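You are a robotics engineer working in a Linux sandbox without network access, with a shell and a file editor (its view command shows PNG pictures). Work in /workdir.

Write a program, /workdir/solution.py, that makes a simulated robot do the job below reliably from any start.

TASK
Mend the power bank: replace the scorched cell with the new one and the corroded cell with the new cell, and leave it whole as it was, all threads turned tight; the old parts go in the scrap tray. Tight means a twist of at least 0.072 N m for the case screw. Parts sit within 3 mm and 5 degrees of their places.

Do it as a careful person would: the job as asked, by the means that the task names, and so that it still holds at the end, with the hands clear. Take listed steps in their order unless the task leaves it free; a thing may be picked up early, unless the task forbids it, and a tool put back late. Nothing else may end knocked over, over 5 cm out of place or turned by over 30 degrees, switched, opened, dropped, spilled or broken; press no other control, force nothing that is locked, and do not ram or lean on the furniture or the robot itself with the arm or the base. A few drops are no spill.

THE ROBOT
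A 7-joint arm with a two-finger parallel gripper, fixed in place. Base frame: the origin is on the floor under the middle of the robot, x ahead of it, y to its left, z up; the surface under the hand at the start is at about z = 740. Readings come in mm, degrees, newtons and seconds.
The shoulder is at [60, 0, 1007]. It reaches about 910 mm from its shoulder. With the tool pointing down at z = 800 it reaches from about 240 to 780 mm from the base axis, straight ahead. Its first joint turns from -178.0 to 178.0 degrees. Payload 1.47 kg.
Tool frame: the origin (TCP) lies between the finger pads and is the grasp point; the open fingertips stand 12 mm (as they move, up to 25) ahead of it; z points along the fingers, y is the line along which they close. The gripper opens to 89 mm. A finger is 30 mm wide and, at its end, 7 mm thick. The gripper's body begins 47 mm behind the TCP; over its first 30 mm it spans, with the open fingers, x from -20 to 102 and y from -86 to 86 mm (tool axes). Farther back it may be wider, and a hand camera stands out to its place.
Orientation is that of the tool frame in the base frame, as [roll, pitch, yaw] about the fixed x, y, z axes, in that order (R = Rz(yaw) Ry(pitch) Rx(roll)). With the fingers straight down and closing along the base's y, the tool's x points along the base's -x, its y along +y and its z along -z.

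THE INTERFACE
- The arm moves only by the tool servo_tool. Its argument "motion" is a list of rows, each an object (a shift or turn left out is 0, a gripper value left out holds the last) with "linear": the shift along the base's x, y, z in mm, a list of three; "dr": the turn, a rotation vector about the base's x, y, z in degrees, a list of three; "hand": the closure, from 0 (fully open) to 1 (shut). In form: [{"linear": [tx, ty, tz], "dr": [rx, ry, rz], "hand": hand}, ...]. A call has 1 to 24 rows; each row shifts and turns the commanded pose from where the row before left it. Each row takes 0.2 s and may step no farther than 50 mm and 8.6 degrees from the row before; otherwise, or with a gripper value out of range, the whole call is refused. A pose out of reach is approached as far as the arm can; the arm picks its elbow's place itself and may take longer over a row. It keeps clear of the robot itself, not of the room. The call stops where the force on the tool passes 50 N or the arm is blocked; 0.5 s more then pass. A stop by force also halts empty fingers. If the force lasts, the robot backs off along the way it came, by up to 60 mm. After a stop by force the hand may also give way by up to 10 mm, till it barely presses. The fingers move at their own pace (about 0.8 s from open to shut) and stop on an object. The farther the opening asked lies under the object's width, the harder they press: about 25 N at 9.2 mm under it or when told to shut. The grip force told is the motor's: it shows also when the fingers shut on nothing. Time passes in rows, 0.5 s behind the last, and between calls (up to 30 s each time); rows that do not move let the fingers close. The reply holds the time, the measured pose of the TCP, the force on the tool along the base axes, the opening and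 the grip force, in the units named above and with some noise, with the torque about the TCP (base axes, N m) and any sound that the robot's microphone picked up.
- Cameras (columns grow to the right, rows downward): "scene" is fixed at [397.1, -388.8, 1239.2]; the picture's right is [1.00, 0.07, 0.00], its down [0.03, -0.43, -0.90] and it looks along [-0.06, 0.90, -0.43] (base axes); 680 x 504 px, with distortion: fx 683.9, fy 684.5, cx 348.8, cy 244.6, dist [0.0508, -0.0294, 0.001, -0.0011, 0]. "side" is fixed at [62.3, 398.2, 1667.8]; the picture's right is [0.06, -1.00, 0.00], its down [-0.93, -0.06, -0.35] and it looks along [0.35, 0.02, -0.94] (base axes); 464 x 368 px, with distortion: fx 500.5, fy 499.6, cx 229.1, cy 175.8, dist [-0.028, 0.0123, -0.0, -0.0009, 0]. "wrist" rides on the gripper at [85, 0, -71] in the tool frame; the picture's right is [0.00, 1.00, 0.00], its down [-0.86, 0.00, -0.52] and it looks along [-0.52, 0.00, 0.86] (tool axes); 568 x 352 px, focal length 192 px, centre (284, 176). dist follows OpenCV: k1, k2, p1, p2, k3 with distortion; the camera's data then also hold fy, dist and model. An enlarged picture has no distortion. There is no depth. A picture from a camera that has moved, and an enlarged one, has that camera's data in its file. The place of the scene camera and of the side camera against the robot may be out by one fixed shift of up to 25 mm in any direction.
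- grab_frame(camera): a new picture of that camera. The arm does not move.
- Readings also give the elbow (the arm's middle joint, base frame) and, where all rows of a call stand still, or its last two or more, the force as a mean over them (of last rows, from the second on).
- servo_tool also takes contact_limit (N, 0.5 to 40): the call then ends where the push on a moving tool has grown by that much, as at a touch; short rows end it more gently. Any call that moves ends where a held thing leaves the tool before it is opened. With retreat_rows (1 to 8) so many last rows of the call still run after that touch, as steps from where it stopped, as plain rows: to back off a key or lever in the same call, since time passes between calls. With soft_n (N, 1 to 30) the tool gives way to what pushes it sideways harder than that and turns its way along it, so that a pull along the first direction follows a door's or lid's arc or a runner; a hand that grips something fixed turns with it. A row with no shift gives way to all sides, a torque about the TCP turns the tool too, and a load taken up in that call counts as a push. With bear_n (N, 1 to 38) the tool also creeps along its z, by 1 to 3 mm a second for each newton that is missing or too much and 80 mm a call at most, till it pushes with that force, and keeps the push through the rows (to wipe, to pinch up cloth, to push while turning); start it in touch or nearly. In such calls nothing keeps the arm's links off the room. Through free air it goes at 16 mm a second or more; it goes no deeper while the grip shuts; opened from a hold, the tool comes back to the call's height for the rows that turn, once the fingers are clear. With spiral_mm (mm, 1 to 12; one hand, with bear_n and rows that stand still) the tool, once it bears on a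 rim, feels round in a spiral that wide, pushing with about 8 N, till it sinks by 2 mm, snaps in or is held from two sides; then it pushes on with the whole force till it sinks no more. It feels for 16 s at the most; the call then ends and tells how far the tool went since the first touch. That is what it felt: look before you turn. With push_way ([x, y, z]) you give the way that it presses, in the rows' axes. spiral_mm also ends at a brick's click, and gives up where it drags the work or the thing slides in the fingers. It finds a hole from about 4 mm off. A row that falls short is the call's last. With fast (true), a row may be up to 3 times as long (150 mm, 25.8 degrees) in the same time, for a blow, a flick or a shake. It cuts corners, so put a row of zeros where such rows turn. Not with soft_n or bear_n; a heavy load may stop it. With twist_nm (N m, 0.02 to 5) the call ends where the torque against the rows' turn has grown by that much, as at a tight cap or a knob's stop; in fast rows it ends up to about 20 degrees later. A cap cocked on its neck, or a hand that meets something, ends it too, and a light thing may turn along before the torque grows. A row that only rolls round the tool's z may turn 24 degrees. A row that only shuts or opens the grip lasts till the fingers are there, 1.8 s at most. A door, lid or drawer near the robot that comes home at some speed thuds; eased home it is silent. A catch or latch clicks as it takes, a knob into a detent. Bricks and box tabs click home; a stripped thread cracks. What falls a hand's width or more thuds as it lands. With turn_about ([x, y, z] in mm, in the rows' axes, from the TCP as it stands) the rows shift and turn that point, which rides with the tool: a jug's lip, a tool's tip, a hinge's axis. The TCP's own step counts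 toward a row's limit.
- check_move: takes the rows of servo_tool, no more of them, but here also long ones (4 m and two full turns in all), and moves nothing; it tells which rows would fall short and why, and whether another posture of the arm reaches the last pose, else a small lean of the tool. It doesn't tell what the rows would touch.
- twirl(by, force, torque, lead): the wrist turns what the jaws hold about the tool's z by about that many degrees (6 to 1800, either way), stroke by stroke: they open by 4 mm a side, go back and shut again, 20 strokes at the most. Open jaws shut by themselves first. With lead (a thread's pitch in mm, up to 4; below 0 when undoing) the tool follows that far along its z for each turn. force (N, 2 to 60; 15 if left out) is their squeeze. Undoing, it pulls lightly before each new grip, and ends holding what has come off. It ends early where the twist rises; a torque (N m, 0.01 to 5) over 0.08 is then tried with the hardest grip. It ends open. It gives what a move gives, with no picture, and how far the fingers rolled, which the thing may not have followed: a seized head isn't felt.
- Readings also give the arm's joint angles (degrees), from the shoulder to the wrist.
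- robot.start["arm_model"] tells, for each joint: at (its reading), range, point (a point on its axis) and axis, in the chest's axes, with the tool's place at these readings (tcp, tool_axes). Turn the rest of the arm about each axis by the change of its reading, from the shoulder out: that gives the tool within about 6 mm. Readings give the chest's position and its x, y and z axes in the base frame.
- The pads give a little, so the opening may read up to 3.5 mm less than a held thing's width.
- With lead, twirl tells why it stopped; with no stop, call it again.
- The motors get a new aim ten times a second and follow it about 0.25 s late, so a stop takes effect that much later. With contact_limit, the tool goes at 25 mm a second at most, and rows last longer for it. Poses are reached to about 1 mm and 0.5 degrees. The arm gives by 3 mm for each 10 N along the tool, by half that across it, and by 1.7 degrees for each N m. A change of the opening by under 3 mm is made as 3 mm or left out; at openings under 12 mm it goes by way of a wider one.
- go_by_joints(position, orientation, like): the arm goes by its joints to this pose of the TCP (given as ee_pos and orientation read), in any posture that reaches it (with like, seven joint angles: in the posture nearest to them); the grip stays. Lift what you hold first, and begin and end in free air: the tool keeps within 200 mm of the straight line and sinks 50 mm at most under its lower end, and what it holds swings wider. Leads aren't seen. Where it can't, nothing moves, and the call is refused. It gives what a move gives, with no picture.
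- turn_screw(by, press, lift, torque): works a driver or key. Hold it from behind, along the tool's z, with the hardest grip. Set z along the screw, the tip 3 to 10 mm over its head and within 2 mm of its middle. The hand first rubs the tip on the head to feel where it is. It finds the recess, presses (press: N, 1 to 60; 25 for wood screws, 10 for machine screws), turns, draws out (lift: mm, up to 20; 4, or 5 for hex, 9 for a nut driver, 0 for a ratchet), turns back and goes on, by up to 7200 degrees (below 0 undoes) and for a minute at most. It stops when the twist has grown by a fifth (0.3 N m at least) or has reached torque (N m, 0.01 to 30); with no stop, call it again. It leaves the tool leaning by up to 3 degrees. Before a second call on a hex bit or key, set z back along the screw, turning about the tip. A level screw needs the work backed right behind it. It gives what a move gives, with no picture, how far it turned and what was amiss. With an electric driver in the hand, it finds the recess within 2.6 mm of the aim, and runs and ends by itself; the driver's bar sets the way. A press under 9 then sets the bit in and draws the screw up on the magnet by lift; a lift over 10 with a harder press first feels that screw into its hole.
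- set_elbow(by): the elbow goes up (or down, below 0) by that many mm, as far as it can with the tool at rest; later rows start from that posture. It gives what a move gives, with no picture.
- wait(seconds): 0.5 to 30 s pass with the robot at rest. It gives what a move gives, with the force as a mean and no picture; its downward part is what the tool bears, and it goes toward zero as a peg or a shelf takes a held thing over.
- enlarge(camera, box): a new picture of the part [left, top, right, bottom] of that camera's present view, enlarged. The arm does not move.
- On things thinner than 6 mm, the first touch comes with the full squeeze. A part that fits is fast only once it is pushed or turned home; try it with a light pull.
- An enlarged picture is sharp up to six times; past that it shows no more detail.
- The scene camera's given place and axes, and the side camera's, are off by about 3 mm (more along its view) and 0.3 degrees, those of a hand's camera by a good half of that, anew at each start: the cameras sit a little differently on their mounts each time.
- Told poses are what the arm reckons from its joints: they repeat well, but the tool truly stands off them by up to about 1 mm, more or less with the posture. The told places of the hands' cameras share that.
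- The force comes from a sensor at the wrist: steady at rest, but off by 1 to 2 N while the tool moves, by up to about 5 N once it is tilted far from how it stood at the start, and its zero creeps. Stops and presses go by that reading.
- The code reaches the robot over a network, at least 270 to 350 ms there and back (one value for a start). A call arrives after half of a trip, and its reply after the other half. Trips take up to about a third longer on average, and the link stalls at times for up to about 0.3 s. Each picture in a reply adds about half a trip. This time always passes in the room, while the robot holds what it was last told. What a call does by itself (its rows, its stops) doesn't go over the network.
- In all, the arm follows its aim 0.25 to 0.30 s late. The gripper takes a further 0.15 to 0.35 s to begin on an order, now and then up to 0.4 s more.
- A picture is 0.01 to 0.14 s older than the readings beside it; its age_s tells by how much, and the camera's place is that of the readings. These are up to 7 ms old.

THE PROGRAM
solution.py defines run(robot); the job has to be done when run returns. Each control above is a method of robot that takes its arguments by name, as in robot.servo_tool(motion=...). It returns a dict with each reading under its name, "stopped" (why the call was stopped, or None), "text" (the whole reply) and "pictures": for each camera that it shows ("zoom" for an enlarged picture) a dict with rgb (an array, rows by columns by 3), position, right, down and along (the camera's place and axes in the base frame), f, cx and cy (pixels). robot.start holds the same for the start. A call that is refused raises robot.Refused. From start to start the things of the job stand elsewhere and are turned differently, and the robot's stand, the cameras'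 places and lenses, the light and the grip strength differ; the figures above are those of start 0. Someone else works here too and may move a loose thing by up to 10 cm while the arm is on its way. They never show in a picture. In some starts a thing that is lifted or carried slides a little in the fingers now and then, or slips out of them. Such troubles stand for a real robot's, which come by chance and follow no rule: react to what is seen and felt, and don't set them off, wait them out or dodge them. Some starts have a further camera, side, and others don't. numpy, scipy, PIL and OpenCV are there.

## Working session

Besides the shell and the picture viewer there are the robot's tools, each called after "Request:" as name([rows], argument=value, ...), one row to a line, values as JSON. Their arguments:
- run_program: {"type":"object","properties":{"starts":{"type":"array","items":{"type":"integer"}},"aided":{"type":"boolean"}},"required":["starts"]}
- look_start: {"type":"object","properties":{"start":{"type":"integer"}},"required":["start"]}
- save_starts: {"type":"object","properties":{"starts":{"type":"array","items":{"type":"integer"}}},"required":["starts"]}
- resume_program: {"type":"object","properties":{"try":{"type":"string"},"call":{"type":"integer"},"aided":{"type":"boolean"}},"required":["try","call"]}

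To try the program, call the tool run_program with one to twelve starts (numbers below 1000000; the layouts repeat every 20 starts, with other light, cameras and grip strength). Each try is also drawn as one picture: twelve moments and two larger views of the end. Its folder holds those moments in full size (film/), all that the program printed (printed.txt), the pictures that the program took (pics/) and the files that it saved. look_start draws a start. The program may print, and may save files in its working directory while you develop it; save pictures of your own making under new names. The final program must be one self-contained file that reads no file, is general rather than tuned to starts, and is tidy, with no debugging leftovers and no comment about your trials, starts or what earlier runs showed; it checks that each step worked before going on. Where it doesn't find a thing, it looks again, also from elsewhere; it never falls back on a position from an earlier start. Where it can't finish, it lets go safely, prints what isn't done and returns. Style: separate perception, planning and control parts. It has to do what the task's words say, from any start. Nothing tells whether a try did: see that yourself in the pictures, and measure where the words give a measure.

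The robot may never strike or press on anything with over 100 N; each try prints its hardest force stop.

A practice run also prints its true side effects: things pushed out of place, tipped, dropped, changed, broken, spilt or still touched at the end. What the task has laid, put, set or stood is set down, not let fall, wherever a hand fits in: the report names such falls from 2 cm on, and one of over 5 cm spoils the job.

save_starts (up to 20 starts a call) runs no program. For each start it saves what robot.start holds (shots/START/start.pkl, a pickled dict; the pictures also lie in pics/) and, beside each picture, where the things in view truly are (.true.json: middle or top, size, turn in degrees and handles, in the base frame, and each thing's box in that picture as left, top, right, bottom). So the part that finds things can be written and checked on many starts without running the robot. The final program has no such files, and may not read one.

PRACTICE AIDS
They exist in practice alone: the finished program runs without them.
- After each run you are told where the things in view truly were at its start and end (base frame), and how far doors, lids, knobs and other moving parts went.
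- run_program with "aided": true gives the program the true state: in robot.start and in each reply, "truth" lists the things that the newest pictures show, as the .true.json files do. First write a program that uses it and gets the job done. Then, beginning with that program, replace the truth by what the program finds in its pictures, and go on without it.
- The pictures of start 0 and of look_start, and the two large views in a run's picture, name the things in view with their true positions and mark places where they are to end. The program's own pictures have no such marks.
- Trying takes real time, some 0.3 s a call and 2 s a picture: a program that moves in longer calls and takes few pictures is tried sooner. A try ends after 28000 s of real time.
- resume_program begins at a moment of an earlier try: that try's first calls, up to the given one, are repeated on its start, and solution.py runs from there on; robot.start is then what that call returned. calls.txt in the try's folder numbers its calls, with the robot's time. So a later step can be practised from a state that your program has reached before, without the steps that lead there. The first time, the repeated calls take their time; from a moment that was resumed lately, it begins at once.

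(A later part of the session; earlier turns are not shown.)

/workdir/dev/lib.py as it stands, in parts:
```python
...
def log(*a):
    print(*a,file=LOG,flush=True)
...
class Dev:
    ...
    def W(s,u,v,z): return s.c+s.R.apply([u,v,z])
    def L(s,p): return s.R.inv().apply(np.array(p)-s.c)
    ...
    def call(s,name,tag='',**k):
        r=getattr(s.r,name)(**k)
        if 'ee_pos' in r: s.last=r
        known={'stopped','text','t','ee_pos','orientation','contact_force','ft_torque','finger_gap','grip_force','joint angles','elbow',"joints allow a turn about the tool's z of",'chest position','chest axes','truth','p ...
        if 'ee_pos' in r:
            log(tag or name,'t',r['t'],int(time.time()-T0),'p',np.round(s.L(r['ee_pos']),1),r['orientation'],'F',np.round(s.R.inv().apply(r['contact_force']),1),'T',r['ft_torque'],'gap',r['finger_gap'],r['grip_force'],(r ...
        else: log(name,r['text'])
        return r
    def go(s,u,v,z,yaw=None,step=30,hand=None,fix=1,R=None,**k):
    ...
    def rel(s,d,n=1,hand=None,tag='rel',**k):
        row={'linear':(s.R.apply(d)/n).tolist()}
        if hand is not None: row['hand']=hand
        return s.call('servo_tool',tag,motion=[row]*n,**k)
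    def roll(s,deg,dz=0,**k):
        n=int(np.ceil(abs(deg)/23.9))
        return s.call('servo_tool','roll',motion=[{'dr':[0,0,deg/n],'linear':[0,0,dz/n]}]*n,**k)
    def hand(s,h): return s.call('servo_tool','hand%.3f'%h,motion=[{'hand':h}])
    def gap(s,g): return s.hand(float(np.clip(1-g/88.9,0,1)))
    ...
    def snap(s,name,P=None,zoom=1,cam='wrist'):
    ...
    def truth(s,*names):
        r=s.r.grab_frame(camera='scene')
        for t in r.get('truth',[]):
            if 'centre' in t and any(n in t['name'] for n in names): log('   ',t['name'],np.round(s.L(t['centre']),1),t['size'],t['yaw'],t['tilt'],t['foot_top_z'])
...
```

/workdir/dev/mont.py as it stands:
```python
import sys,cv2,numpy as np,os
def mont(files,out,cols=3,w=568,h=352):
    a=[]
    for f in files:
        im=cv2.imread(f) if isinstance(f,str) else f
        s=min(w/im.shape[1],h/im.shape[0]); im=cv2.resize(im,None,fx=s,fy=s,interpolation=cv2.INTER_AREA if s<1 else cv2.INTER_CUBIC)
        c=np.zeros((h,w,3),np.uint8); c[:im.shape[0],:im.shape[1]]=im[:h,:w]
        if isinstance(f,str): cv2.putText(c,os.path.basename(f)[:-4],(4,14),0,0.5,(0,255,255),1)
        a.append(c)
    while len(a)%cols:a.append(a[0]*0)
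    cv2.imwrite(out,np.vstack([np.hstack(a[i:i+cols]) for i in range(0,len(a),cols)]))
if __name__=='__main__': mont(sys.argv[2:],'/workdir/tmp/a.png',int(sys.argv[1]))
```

```bash
cd /workdir/runs/013*; grep -v -E '^go|204.3|^hand|^$' log.txt | cut -c1-400
```

```text
rel t 507.1 69 p [ 59.5  -0.1 861.2] [-180.0, -0.1, 167.6] F [0.1 0.8 1.1] T [-0.07, 0.09, 0.03] gap 14.4 0.0  
tw0.04 t 513.0 73 p [ 59.4  -0.3 861.1] [180.0, 0.0, 133.8] F [-0.   0.6  0.3] T [-0.08, 0.07, 0.0] gap 9.0 25.3 stopped in row 12: the torque grew by the amount asked; the commanded pose is now the measured one 
    case screw [ 59.3  -0.3 833. ] [9.0, 9.0, 14.0] 29.0 0 [826.0, 840.0]
stopped in row 12: the torque grew by the amount asked; the commanded pose is now the measured one
tw0.06 t 515.0 75 p [ 59.7  -0.3 861.1] [-180.0, -0.1, 129.5] F [-0.   0.7  0.1] T [-0.08, 0.07, 0.0] gap 9.0 24.6 stopped in row 3: the torque grew by the amount asked; the commanded pose is now the measured one 
    case screw [ 59.3  -0.3 833. ] [9.0, 9.0, 14.0] 24.0 0 [826.0, 840.0]
stopped in row 3: the torque grew by the amount asked; the commanded pose is now the measured one
tw0.07 t 516.7 76 p [ 59.7  -0.3 861.1] [-180.0, 0.0, 127.6] F [-0.2  0.8  0.3] T [-0.08, 0.05, 0.01] gap 9.0 24.8 stopped in row 3: the torque grew by the amount asked; the commanded pose is now the measured one 
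    case screw [ 59.3  -0.3 833. ] [9.0, 9.0, 14.0] 21.0 0 [826.0, 840.0]
stopped in row 3: the torque grew by the amount asked; the commanded pose is now the measured one
roll t 520.5 79 p [ 59.2  -0.2 861.4] [180.0, 0.1, -132.5] F [-0.1  0.5  0.2] T [-0.05, 0.06, 0.01] gap 14.8 0.0  
tw0.08 t 523.6 80 p [ 59.5  -0.3 861.3] [-180.0, 0.1, -135.9] F [0.1 0.8 0.4] T [-0.09, 0.09, 0.0] gap 9.0 24.9 stopped in row 3: the torque grew by the amount asked; the commanded pose is now the measured one 
    case screw [ 59.3  -0.3 833. ] [9.0, 9.0, 14.0] 20.0 0 [826.0, 840.0]
stopped in row 3: the torque grew by the amount asked; the commanded pose is now the measured one
tw0.09 t 532.1 86 p [ 60.   -0.  861.1] [-179.9, 0.1, 163.9] F [-0.3  0.1  0.3] T [-0.07, 0.04, 0.05] gap 9.0 25.1 stopped in row 20: the torque grew by the amount asked; the commanded pose is now the measured one 
    case screw [ 59.3  -0.3 833. ] [9.0, 9.0, 14.0] 16.0 0 [826.0, 840.0]
stopped in row 20: the torque grew by the amount asked; the commanded pose is now the measured one
tw0.1 t 538.2 91 p [ 59.9  -0.3 861.2] [-180.0, 0.3, 104.0] F [-0.8 -0.2  0.4] T [-0.09, 0.08, 0.05] gap 9.0 25.0  
    case screw [ 59.3  -0.3 833. ] [9.0, 9.0, 14.0] 14.0 0 [826.0, 840.0]
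None
roll t 542.1 93 p [ 59.6   0.1 861.3] [-179.9, 0.3, -155.9] F [-0.5  0.1  0.2] T [-0.06, -0.01, 0.01] gap 15.2 0.0  
twirl t 558.5 104 p [ 59.5   0.  861.2] [-179.8, 0.2, 162.2] F [-0.4  0.8  0.3] T [-0.1, 0.06, 0.01] gap 14.8 0.0 the twist at the wrist rose to the torque asked for {'mean force': [0.4, 0.76, 0.22], 'fingers rolled': 23.0, 'strokes': 2}
    case screw [ 59.3  -0.3 833. ] [9.0, 9.0, 14.0] 13.0 0 [826.0, 840.0]
twirl t 568.3 111 p [ 59.5  -0.5 861.2] [179.6, 0.2, 72.2] F [-0.3  0.7  0.7] T [-0.09, 0.03, 0.01] gap 14.8 0.1  {'mean force': [0.15, 0.68, 0.48], 'fingers rolled': 90.0, 'strokes': 2}
    case screw [ 59.3  -0.3 833. ] [9.0, 9.0, 14.0] 11.0 0 [826.0, 840.0]
twirl t 578.1 118 p [ 59.4  -0.4 861.2] [179.7, 0.0, -17.8] F [-0.   0.6  0.6] T [-0.05, 0.04, 0.01] gap 14.8 0.0  {'mean force': [0.27, 0.47, 0.41], 'fingers rolled': 90.0, 'strokes': 2}
    case screw [ 59.3  -0.3 833. ] [9.0, 9.0, 14.0] 10.0 0 [826.0, 840.0]
twirl t 587.0 126 p [ 59.3  -0.  861.2] [-179.7, -0.2, -107.7] F [-0.1  0.6  0.8] T [-0.06, 0.04, 0.01] gap 14.8 0.0  {'mean force': [0.3, 0.53, 0.65], 'fingers rolled': 90.0, 'strokes': 2}
    case screw [ 59.3  -0.3 833. ] [9.0, 9.0, 14.0] -6.0 0 [826.0, 840.0]
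twirl t 610.5 141 p [ 59.9  -0.5 861.3] [-179.8, -0.3, -78.0] F [-0.4  1.   0.4] T [-0.12, 0.06, 0.0] gap 14.4 0.0  {'mean force': [0.22, 0.86, 0.29], 'fingers rolled': 90.0, 'strokes': 2}
    case screw [ 59.3  -0.3 833. ] [9.0, 9.0, 14.0] -6.0 0 [826.0, 840.0]
```

```bash
cd /workdir; cat >> dev/lib.py <<'E'
def bank_truth(robot):
    t=[t for t in robot.start['truth'] if t['name']=='top cover'][0]
    R=Rot.from_euler('z',t['yaw'],degrees=True); u,v,_=R.inv().apply(t['centre'])
    u=np.round((u-10)/50)*50+10; v=np.round((v-25)/50)*50+25
    return R.apply([u,v,0])[:2],t['yaw']
E
cat > solution.py <<'E'
import sys; sys.path.insert(0,'/workdir/dev')
from lib import *
def run(robot):
    c,yaw=bank_truth(robot); d=Dev(robot,c,yaw); pickle.dump((c,yaw),open('bank.pkl','wb'))
    p=d.L(d.pos); d.go(p[0],p[1],1060,fix=0)
    d.go(0,-60,1060,90,fix=0); d.snap('over')
    d.go(0,0,905,90,fix=0); d.snap('c90',(0,0,805),2.4)
    d.roll(90); d.snap('c180',(-12,0,815),1.6)
    d.roll(-180); d.snap('c0',(12,0,815),1.6)
    d.roll(90); d.go(250,-40,905,90,fix=0); d.snap('h90',(250,0,790),2.2)
    log(d.r.check_move(motion=[{'linear':(d.W(295,28,795)-d.pos).tolist()}])['text'])
    d.go(59.5,0,905,90,fix=0,hand=0.8)
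    d.go(59.5,0,866,90,fix=0); d.snap('s',(59.5,0,840),6); d.rel([0,0,-8],16,contact_limit=2); d.rel([0,0,0.6]); d.hand(1)
    for tw in (0.07,0.08,0.09,0.1,0.11):
        r=d.call('servo_tool','tw%g'%tw,motion=[{'dr':[0,0,-3]}]*10,twist_nm=tw); 
        if not r['stopped']: break
    d.truth('case screw')
    d.roll(120); d.truth('case screw')
    d.gap(15); d.rel([0,0,30])
E
```

```text
(no output)
```

Request:
run_program(starts=[1,2,3,4,5,6,8,10,11,12,14,17], aided=true)

```text
start 1: the program ran to its end; ended at 44 s after 27 calls; force stops 0; side effects: none; picture: runs/014_start1/film.png
truly, at the start (base frame, mm): lower case middle [555.0, 329.0, 789.0], turned -45.0 degrees; circuit board middle [555.0, 329.0, 824.0], turned -45.0 degrees; top cover middle [555.0, 329.0, 808.0], turned -45.0 degrees; cell middle [691.0, 153.0, 776.0], turned -45.0 degrees; cell middle [733.0, 111.0, 776.0], turned -45.0 degrees; case screw middle [513.0, 371.0, 833.0], turned -45.0 degrees; case screw middle [597.0, 287.0, 833.0], turned -45.0 degrees; scrap tray top [437.0, 504.0, 742.0], turned -78.0 degrees; scrap tray middle [437.0, 504.0, 755.0], turned -78.0 degrees
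truly, at the end (base frame, mm): lower case middle [555.0, 329.0, 789.0], turned -45.0 degrees; circuit board middle [555.0, 329.0, 824.0], turned -45.0 degrees; top cover middle [555.0, 329.0, 808.0], turned -45.0 degrees; cell middle [691.0, 153.0, 776.0], turned -45.0 degrees; cell middle [733.0, 111.0, 776.0], turned -45.0 degrees; case screw middle [513.0, 371.0, 833.0], turned -45.0 degrees; case screw middle [597.0, 287.0, 833.0], turned 58.0 degrees; scrap tray top [437.0, 504.0, 742.0], turned -78.0 degrees; stubby screwdriver middle [754.0, 178.0, 792.0], turned -3.0 degrees; scrap tray middle [437.0, 504.0, 755.0], turned -78.0 degrees; leaflet middle [797.0, 518.0, 873.0], turned -52.0 degrees

start 2: the program ran to its end; ended at 39 s after 25 calls; force stops 0; side effects: none; picture: runs/014_start2/film.png
truly, at the start (base frame, mm): lower case middle [378.0, 293.0, 789.0], turned -45.0 degrees; circuit board middle [378.0, 293.0, 824.0], turned -45.0 degrees; top cover middle [378.0, 293.0, 808.0], turned -45.0 degrees; cell middle [514.0, 118.0, 776.0], turned -45.0 degrees; cell middle [557.0, 76.0, 776.0], turned -45.0 degrees; case screw middle [336.0, 335.0, 833.0], turned -45.0 degrees; case screw middle [420.0, 251.0, 833.0], turned -45.0 degrees; scrap tray top [246.0, 516.0, 742.0], turned -57.0 degrees; stubby screwdriver middle [578.0, 143.0, 792.0], turned -3.0 degrees
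truly, at the end (base frame, mm): lower case middle [378.0, 294.0, 789.0], turned -45.0 degrees; circuit board middle [378.0, 294.0, 824.0], turned -45.0 degrees; top cover middle [378.0, 294.0, 808.0], turned -45.0 degrees; cell middle [514.0, 118.0, 776.0], turned -45.0 degrees; cell middle [557.0, 76.0, 776.0], turned -45.0 degrees; case screw middle [336.0, 336.0, 833.0], turned -45.0 degrees; case screw middle [420.0, 252.0, 833.0], turned 67.0 degrees; scrap tray top [246.0, 516.0, 742.0], turned -57.0 degrees; stubby screwdriver middle [578.0, 143.0, 792.0], turned -3.0 degrees; leaflet middle [606.0, 507.0, 873.0], turned -25.0 degrees; scrap tray middle [246.0, 516.0, 755.0], turned -57.0 degrees

start 3: the program ran to its end; ended at 41 s after 25 calls; force stops 0; side effects: none; picture: runs/014_start3/film.png
truly, at the start (base frame, mm): lower case middle [520.0, 223.0, 789.0], turned -45.0 degrees; circuit board middle [520.0, 223.0, 824.0], turned -45.0 degrees; top cover middle [520.0, 223.0, 808.0], turned -45.0 degrees; cell middle [655.0, 47.0, 776.0], turned -45.0 degrees; cell middle [698.0, 5.0, 776.0], turned -45.0 degrees; case screw middle [478.0, 265.0, 833.0], turned -45.0 degrees; case screw middle [562.0, 181.0, 833.0], turned -45.0 degrees; scrap tray top [361.0, 444.0, 742.0], turned -57.0 degrees; scrap tray middle [361.0, 444.0, 755.0], turned -57.0 degrees; stubby screwdriver middle [719.0, 72.0, 792.0], turned -3.0 degrees
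truly, at the end (base frame, mm): lower case middle [520.0, 223.0, 789.0], turned -45.0 degrees; circuit board middle [520.0, 222.0, 824.0], turned -45.0 degrees; top cover middle [520.0, 223.0, 808.0], turned -45.0 degrees; cell middle [655.0, 47.0, 776.0], turned -45.0 degrees; cell middle [698.0, 5.0, 776.0], turned -45.0 degrees; case screw middle [478.0, 265.0, 833.0], turned -45.0 degrees; case screw middle [562.0, 181.0, 833.0], turned 67.0 degrees; scrap tray top [361.0, 444.0, 742.0], turned -57.0 degrees; stubby screwdriver middle [719.0, 72.0, 792.0], turned -3.0 degrees; leaflet middle [735.0, 413.0, 873.0], turned -35.0 degrees; scrap tray middle [361.0, 444.0, 755.0], turned -57.0 degrees

start 4: the program ran to its end; ended at 48 s after 29 calls; force stops 0; side effects: none; picture: runs/014_start4/film.png
truly, at the start (base frame, mm): lower case middle [520.0, 293.0, 789.0], turned -45.0 degrees; circuit board middle [520.0, 293.0, 824.0], turned -45.0 degrees; top cover middle [520.0, 293.0, 808.0], turned -45.0 degrees; cell middle [656.0, 118.0, 776.0], turned -45.0 degrees; cell middle [698.0, 76.0, 776.0], turned -45.0 degrees; case screw middle [478.0, 335.0, 833.0], turned -45.0 degrees; case screw middle [562.0, 251.0, 833.0], turned -45.0 degrees; scrap tray top [272.0, 503.0, 742.0], turned -16.0 degrees; scrap tray middle [272.0, 503.0, 755.0], turned -16.0 degrees
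truly, at the end (base frame, mm): lower case middle [520.0, 293.0, 789.0], turned -45.0 degrees; circuit board middle [520.0, 293.0, 824.0], turned -45.0 degrees; top cover middle [520.0, 293.0, 808.0], turned -45.0 degrees; cell middle [656.0, 118.0, 776.0], turned -45.0 degrees; cell middle [698.0, 76.0, 776.0], turned -45.0 degrees; case screw middle [478.0, 335.0, 833.0], turned -45.0 degrees; case screw middle [562.0, 251.0, 833.0], turned 55.0 degrees; stubby screwdriver middle [719.0, 143.0, 792.0], turned -3.0 degrees; leaflet middle [711.0, 459.0, 873.0], turned -54.0 degrees; scrap tray middle [272.0, 503.0, 755.0], turned -16.0 degrees

start 5: the program ran to its end; ended at 42 s after 26 calls; force stops 0; side effects: none; picture: runs/014_start5/film.png
truly, at the start (base frame, mm): lower case middle [449.0, 223.0, 789.0], turned -45.0 degrees; circuit board middle [449.0, 223.0, 824.0], turned -45.0 degrees; top cover middle [449.0, 223.0, 808.0], turned -45.0 degrees; cell middle [585.0, 47.0, 776.0], turned -45.0 degrees; cell middle [627.0, 5.0, 776.0], turned -45.0 degrees; case screw middle [407.0, 265.0, 833.0], turned -45.0 degrees; case screw middle [491.0, 181.0, 833.0], turned -45.0 degrees; scrap tray top [277.0, 476.0, 742.0], turned -65.0 degrees; stubby screwdriver middle [648.0, 72.0, 792.0], turned -3.0 degrees
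truly, at the end (base frame, mm): lower case middle [449.0, 222.0, 789.0], turned -45.0 degrees; circuit board middle [449.0, 222.0, 824.0], turned -45.0 degrees; top cover middle [449.0, 222.0, 808.0], turned -45.0 degrees; cell middle [585.0, 47.0, 776.0], turned -45.0 degrees; cell middle [627.0, 5.0, 776.0], turned -45.0 degrees; case screw middle [491.0, 180.0, 833.0], turned 60.0 degrees; scrap tray top [277.0, 476.0, 742.0], turned -65.0 degrees; stubby screwdriver middle [648.0, 72.0, 792.0], turned -3.0 degrees; leaflet middle [666.0, 481.0, 873.0], turned -38.0 degrees; scrap tray middle [277.0, 476.0, 755.0], turned -65.0 degrees

start 6: the program ran to its end; ended at 34 s after 25 calls; force stops 0; side effects: none; picture: runs/014_start6/film.png
truly, at the start (base frame, mm): lower case middle [484.0, 258.0, 789.0], turned -45.0 degrees; circuit board middle [484.0, 258.0, 824.0], turned -45.0 degrees; top cover middle [484.0, 258.0, 808.0], turned -45.0 degrees; cell middle [620.0, 83.0, 776.0], turned -45.0 degrees; cell middle [663.0, 40.0, 776.0], turned -45.0 degrees; case screw middle [442.0, 300.0, 833.0], turned -45.0 degrees; case screw middle [526.0, 216.0, 833.0], turned -45.0 degrees; scrap tray top [297.0, 389.0, 742.0], turned -63.0 degrees; stubby screwdriver middle [684.0, 107.0, 792.0], turned -3.0 degrees
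truly, at the end (base frame, mm): lower case middle [484.0, 258.0, 789.0], turned -45.0 degrees; circuit board middle [484.0, 258.0, 824.0], turned -45.0 degrees; top cover middle [484.0, 258.0, 808.0], turned -45.0 degrees; cell middle [620.0, 83.0, 776.0], turned -45.0 degrees; cell middle [663.0, 40.0, 776.0], turned -45.0 degrees; case screw middle [442.0, 300.0, 833.0], turned -45.0 degrees; case screw middle [526.0, 216.0, 833.0], turned -45.0 degrees; scrap tray top [297.0, 389.0, 742.0], turned -63.0 degrees; stubby screwdriver middle [684.0, 107.0, 792.0], turned -3.0 degrees

start 8: the program ran to its end; ended at 45 s after 27 calls; force stops 0; side effects: none; picture: runs/014_start8/film.png
truly, at the start (base frame, mm): lower case middle [520.0, 223.0, 789.0], turned -45.0 degrees; circuit board middle [520.0, 223.0, 824.0], turned -45.0 degrees; top cover middle [520.0, 223.0, 808.0], turned -45.0 degrees; cell middle [655.0, 47.0, 776.0], turned -45.0 degrees; cell middle [698.0, 5.0, 776.0], turned -45.0 degrees; case screw middle [478.0, 265.0, 833.0], turned -45.0 degrees; case screw middle [562.0, 181.0, 833.0], turned -45.0 degrees; scrap tray top [358.0, 298.0, 742.0], turned -69.0 degrees; scrap tray middle [358.0, 298.0, 755.0], turned -69.0 degrees; stubby screwdriver middle [719.0, 72.0, 792.0], turned -3.0 degrees
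truly, at the end (base frame, mm): lower case middle [520.0, 222.0, 789.0], turned -45.0 degrees; circuit board middle [520.0, 222.0, 824.0], turned -45.0 degrees; top cover middle [520.0, 222.0, 808.0], turned -45.0 degrees; cell middle [655.0, 47.0, 776.0], turned -45.0 degrees; cell middle [698.0, 5.0, 776.0], turned -45.0 degrees; case screw middle [562.0, 180.0, 833.0], turned 57.0 degrees; scrap tray top [358.0, 298.0, 742.0], turned -69.0 degrees; stubby screwdriver middle [719.0, 72.0, 792.0], turned -3.0 degrees; scrap tray middle [358.0, 298.0, 755.0], turned -69.0 degrees; leaflet middle [789.0, 385.0, 873.0], turned -41.0 degrees

start 10: the program ran to its end; ended at 41 s after 26 calls; force stops 0; side effects: none; picture: runs/014_start10/film.png
truly, at the start (base frame, mm): lower case middle [414.0, 399.0, 789.0], turned -45.0 degrees; circuit board middle [414.0, 399.0, 824.0], turned -45.0 degrees; top cover middle [414.0, 399.0, 808.0], turned -45.0 degrees; cell middle [549.0, 224.0, 776.0], turned -45.0 degrees; cell middle [592.0, 182.0, 776.0], turned -45.0 degrees; case screw middle [372.0, 442.0, 833.0], turned -45.0 degrees; case screw middle [456.0, 357.0, 833.0], turned -45.0 degrees; scrap tray top [331.0, 709.0, 742.0], turned -76.0 degrees
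truly, at the end (base frame, mm): lower case middle [413.0, 400.0, 789.0], turned -45.0 degrees; circuit board middle [413.0, 400.0, 824.0], turned -45.0 degrees; top cover middle [413.0, 400.0, 808.0], turned -45.0 degrees; cell middle [549.0, 224.0, 776.0], turned -45.0 degrees; cell middle [592.0, 182.0, 776.0], turned -45.0 degrees; case screw middle [371.0, 442.0, 833.0], turned -45.0 degrees; case screw middle [455.0, 358.0, 833.0], turned 65.0 degrees; scrap tray top [331.0, 709.0, 742.0], turned -76.0 degrees; stubby screwdriver middle [613.0, 249.0, 792.0], turned -3.0 degrees; leaflet middle [641.0, 562.0, 873.0], turned -48.0 degrees; scrap tray middle [331.0, 709.0, 755.0], turned -76.0 degrees

start 11: the program ran to its end; ended at 45 s after 28 calls; force stops 0; side effects: none; picture: runs/014_start11/film.png
truly, at the start (base frame, mm): lower case middle [378.0, 293.0, 789.0], turned -45.0 degrees; circuit board middle [378.0, 293.0, 824.0], turned -45.0 degrees; top cover middle [378.0, 293.0, 808.0], turned -45.0 degrees; cell middle [514.0, 118.0, 776.0], turned -45.0 degrees; cell middle [557.0, 76.0, 776.0], turned -45.0 degrees; case screw middle [336.0, 335.0, 833.0], turned -45.0 degrees; case screw middle [420.0, 251.0, 833.0], turned -45.0 degrees; scrap tray top [282.0, 452.0, 742.0], turned -11.0 degrees; scrap tray middle [282.0, 452.0, 755.0], turned -11.0 degrees
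truly, at the end (base frame, mm): lower case middle [378.0, 293.0, 789.0], turned -45.0 degrees; circuit board middle [378.0, 293.0, 824.0], turned -45.0 degrees; top cover middle [378.0, 293.0, 808.0], turned -45.0 degrees; cell middle [514.0, 118.0, 776.0], turned -45.0 degrees; cell middle [557.0, 76.0, 776.0], turned -45.0 degrees; case screw middle [336.0, 335.0, 833.0], turned -45.0 degrees; case screw middle [420.0, 251.0, 833.0], turned 55.0 degrees; scrap tray top [282.0, 452.0, 742.0], turned -11.0 degrees; stubby screwdriver middle [578.0, 143.0, 792.0], turned -3.0 degrees; leaflet middle [590.0, 459.0, 873.0], turned -37.0 degrees; scrap tray middle [282.0, 452.0, 755.0], turned -11.0 degrees

start 12: the program ran to its end; ended at 33 s after 25 calls; force stops 0; side effects: none; picture: runs/014_start12/film.png
truly, at the start (base frame, mm): lower case middle [425.0, -110.0, 789.0], turned -90.0 degrees; circuit board middle [425.0, -110.0, 824.0], turned -90.0 degrees; top cover middle [425.0, -110.0, 808.0], turned -90.0 degrees; cell middle [397.0, -330.0, 776.0], turned -90.0 degrees; cell middle [397.0, -390.0, 776.0], turned -90.0 degrees; case screw middle [425.0, -51.0, 833.0], turned -90.0 degrees; case screw middle [425.0, -170.0, 833.0], turned -90.0 degrees; scrap tray top [500.0, 202.0, 742.0], turned -118.0 degrees; stubby screwdriver middle [460.0, -357.0, 792.0], turned -48.0 degrees
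truly, at the end (base frame, mm): lower case middle [425.0, -110.0, 789.0], turned -90.0 degrees; circuit board middle [425.0, -110.0, 824.0], turned -90.0 degrees; top cover middle [425.0, -110.0, 808.0], turned -90.0 degrees; cell middle [397.0, -330.0, 776.0], turned -90.0 degrees; cell middle [397.0, -390.0, 776.0], turned -90.0 degrees; case screw middle [425.0, -51.0, 833.0], turned -90.0 degrees; case screw middle [425.0, -170.0, 833.0], turned -90.0 degrees; scrap tray top [500.0, 202.0, 742.0], turned -118.0 degrees; stubby screwdriver middle [460.0, -357.0, 792.0], turned -48.0 degrees; leaflet middle [732.0, -102.0, 873.0], turned -86.0 degrees

start 14: the program ran to its end; ended at 42 s after 28 calls; force stops 0; side effects: none; picture: runs/014_start14/film.png
truly, at the start (base frame, mm): lower case middle [425.0, -160.0, 789.0], turned -90.0 degrees; circuit board middle [425.0, -160.0, 824.0], turned -90.0 degrees; top cover middle [425.0, -160.0, 808.0], turned -90.0 degrees; cell middle [397.0, -380.0, 776.0], turned -90.0 degrees; cell middle [397.0, -440.0, 776.0], turned -90.0 degrees; case screw middle [425.0, -101.0, 833.0], turned -90.0 degrees; case screw middle [425.0, -220.0, 833.0], turned -90.0 degrees; scrap tray top [352.0, 66.0, 742.0], turned -107.0 degrees; scrap tray middle [352.0, 66.0, 755.0], turned -107.0 degrees; leaflet middle [637.0, -282.0, 873.0], turned -86.0 degrees
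truly, at the end (base frame, mm): lower case middle [425.0, -160.0, 789.0], turned -90.0 degrees; circuit board middle [425.0, -160.0, 824.0], turned -90.0 degrees; top cover middle [425.0, -160.0, 808.0], turned -90.0 degrees; cell middle [397.0, -380.0, 776.0], turned -90.0 degrees; cell middle [397.0, -440.0, 776.0], turned -90.0 degrees; case screw middle [425.0, -100.0, 833.0], turned -90.0 degrees; case screw middle [425.0, -219.0, 833.0], turned -103.0 degrees; scrap tray top [352.0, 66.0, 742.0], turned -107.0 degrees; stubby screwdriver middle [460.0, -407.0, 792.0], turned -48.0 degrees; leaflet middle [637.0, -282.0, 873.0], turned -86.0 degrees; scrap tray middle [352.0, 66.0, 755.0], turned -107.0 degrees

start 17: the program ran to its end; ended at 39 s after 26 calls; force stops 0; side effects: none; picture: runs/014_start17/film.png
truly, at the start (base frame, mm): lower case middle [378.0, 364.0, 789.0], turned -45.0 degrees; circuit board middle [378.0, 364.0, 824.0], turned -45.0 degrees; top cover middle [378.0, 364.0, 808.0], turned -45.0 degrees; cell middle [514.0, 189.0, 776.0], turned -45.0 degrees; cell middle [557.0, 146.0, 776.0], turned -45.0 degrees; case screw middle [336.0, 406.0, 833.0], turned -45.0 degrees; case screw middle [420.0, 322.0, 833.0], turned -45.0 degrees; scrap tray top [204.0, 578.0, 742.0], turned -77.0 degrees; scrap tray middle [204.0, 578.0, 755.0], turned -77.0 degrees
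truly, at the end (base frame, mm): lower case middle [378.0, 364.0, 789.0], turned -45.0 degrees; circuit board middle [379.0, 364.0, 824.0], turned -45.0 degrees; top cover middle [378.0, 364.0, 808.0], turned -45.0 degrees; cell middle [514.0, 189.0, 776.0], turned -45.0 degrees; cell middle [557.0, 146.0, 776.0], turned -45.0 degrees; case screw middle [336.0, 406.0, 833.0], turned -45.0 degrees; case screw middle [421.0, 322.0, 833.0], turned -53.0 degrees; scrap tray top [204.0, 578.0, 742.0], turned -77.0 degrees; stubby screwdriver middle [578.0, 214.0, 792.0], turned -3.0 degrees; leaflet middle [514.0, 591.0, 873.0], turned -37.0 degrees; scrap tray middle [204.0, 578.0, 755.0], turned -77.0 degrees
```

```bash
cd /workdir/runs; for r in 01[4-9]* 02[0-5]*; do echo $r; grep -E '^(rel.*stopped|hand1|tw|    case screw \[ *[56]|row|every)' $r/log.txt | sed -E 's/ t [0-9.]+ ([0-9]+) p \[[^]]* ([0-9.]+) *\] \[[^]]*\]/ \1 \2/; s/F \[[^]]*\] T \[[^]]*\]//; s/: the (torque|force).*//; s/\{.mean.*//; s/case screw \[[^]]*\] \[[^]]*\]//; s/0 \[826.*//' | tr '\n' '|'| tr -s ' '; echo; done
```

```text
014_start1
rel 12 860.8 gap 18.1 0.1 stopped in row 13|hand1.000 14 861.9 gap 8.9 27.5 |tw0.07 16 861.9 gap 8.9 27.3 stopped in row 4|tw0.08 17 861.9 gap 8.9 27.9 stopped in row 3|tw0.09 20 861.7 gap 8.9 27.9 | -58.0 | 58.0 |
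014_start10
every row is in reach|rel 11 860.7 gap 17.9 0.0 stopped in row 14|hand1.000 13 860.7 gap 9.0 27.9 |tw0.07 14 860.7 gap 9.0 27.9 stopped in row 3|tw0.08 17 860.7 gap 9.0 27.8 | -54.0 | 65.0 |
014_start11
every row is in reach|rel 11 861.1 gap 18.0 0.2 stopped in row 13|hand1.000 12 862.2 gap 8.8 28.4 |tw0.07 14 862.1 gap 8.8 27.4 stopped in row 4|tw0.08 15 862.1 gap 8.8 27.9 stopped in row 3|tw0.09 16 862.1 gap 8.8 28.1 stopped in row 3|tw0.1 18 862. gap 8.8 27.9 | -60.0 | 55.0 |
014_start12
hand1.000 12 974.1 gap 0.0 21.2 |tw0.07 13 974.1 gap 0.0 21.3 {'out of reach, approached as far as the arm can': 'row 1 (row 1: joint 1, 7 at its end (1 is at the shoulder); short by 2.0 mm and 3.0 degrees)'}| -90.0 | -90.0 |
014_start14
every row is in reach|rel 10 861. gap 17.9 0.0 stopped in row 13|hand1.000 12 862.1 gap 9.0 27.7 |tw0.07 13 862.1 gap 9.0 28.2 stopped in row 3|tw0.08 15 862.1 gap 9.0 27.6 stopped in row 3|tw0.09 16 862.1 gap 9.0 27.7 stopped in row 3|tw0.1 18 864. gap 0.0 21.4 | -103.0 | -103.0 |
014_start17
every row is in reach|rel 11 860.5 gap 18.1 0.1 stopped in row 15|hand1.000 13 861.6 gap 8.9 24.9 |tw0.07 14 861.6 gap 8.9 25.0 stopped in row 4|tw0.08 17 863.4 gap 0.0 18.8 | -53.0 | -53.0 |
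014_start2
every row is in reach|rel 10 860.9 gap 18.0 0.1 stopped in row 12|hand1.000 12 861.4 gap 8.8 25.1 |tw0.07 15 861.3 gap 8.8 25.3 | -53.0 | 67.0 |
014_start3
every row is in reach|rel 12 860.7 gap 17.5 0.1 stopped in row 14|hand1.000 14 862. gap 8.8 22.8 |tw0.07 17 861.9 gap 8.8 23.3 | -53.0 | 67.0 |
014_start4
every row is in reach|rel 10 861. gap 17.6 0.0 stopped in row 14|hand1.000 12 861.1 gap 8.8 27.9 |tw0.07 13 861.1 gap 8.8 28.0 stopped in row 3|tw0.08 14 861.1 gap 8.8 28.2 stopped in row 3|tw0.09 17 861. gap 8.8 27.6 stopped in row 10|tw0.1 18 861. gap 8.8 28.1 stopped in row 3|tw0.11 20 861.2 gap 8.8 27.8 | -61.0 | 55.0 |
014_start5
every row is in reach|rel 11 860.1 gap 17.9 0.0 stopped in row 15|hand1.000 13 861.2 gap 9.0 21.9 |tw0.07 15 861.2 gap 9.0 21.4 stopped in row 5|tw0.08 18 861. gap 9.0 21.7 | -56.0 | 60.0 1 [826.0, 840.0]|
014_start6
hand1.000 10 984.7 gap 0.0 22.8 |tw0.07 11 983.8 gap 0.0 22.2 {'out of reach, approached as far as the arm can': 'row 1 (row 1: joint 7 at its end (1 is at the shoulder); short by 1.0 mm and 3.0 degrees)'}| -45.0 | -45.0 |
014_start8
every row is in reach|rel 11 861.1 gap 17.1 0.0 stopped in row 14|hand1.000 13 862. gap 8.7 28.3 |tw0.07 15 862. gap 8.7 28.0 stopped in row 6|tw0.08 16 862. gap 8.7 27.7 stopped in row 3|tw0.09 18 861.8 gap 8.7 27.6 | -57.0 | 57.0 |
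02[0-5]*
grep: 02[0-5]*/log.txt: No such file or directory
```

```bash
cd /workdir/runs; head -30 014_start1/log.txt | grep -i reach | cut -c1-400; python3 ../dev/mont.py 3 014_start{1,2,3,4,8,10,11,14,17}/over.png
```

```text
would fall short: row 1 (row 1: the arm is stretched; short by 22.0 mm and 0.0 degrees; no clear posture reaches the last pose from here; it does with the tool turned by [0.0, -15.0, 0.0] degrees about the base axes)
```

View /workdir/tmp/a.png

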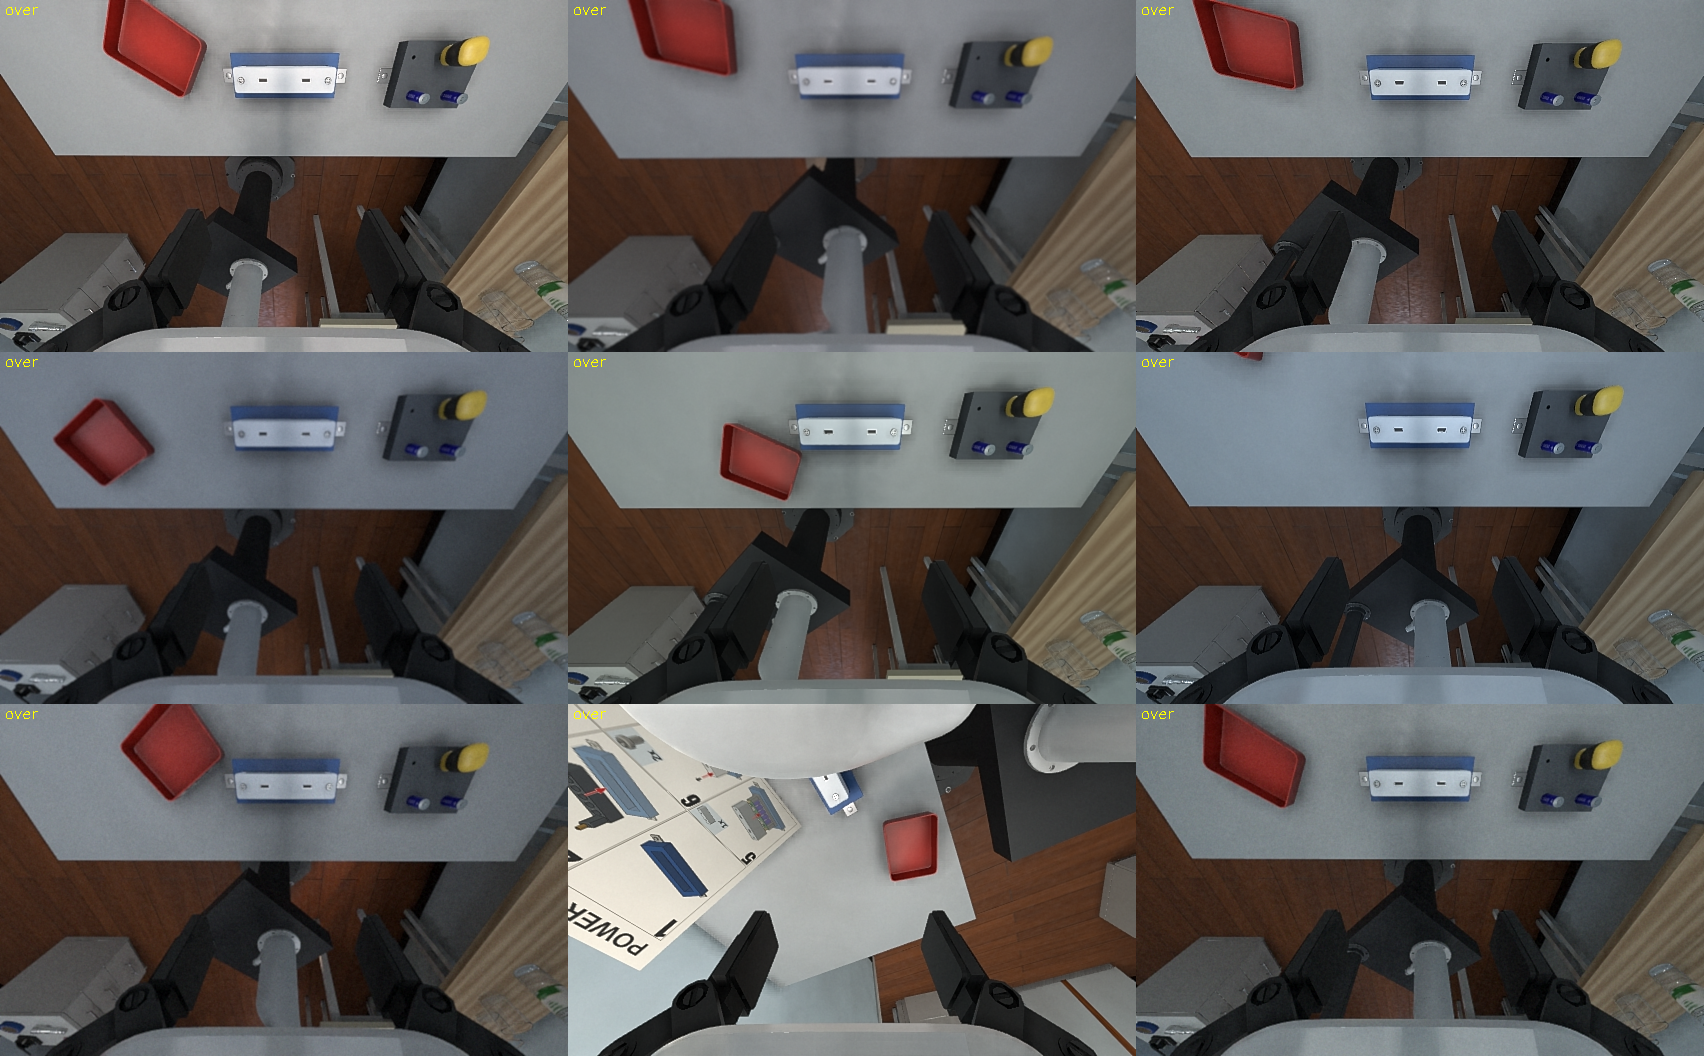

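```bash
cd /workdir/runs; python3 ../dev/mont.py 3 014_start{2,1,11}/c90.png 014_start{2,1,11}/c0.png 014_start{2,1,11}/h90.png
```

```text
(no output)
```

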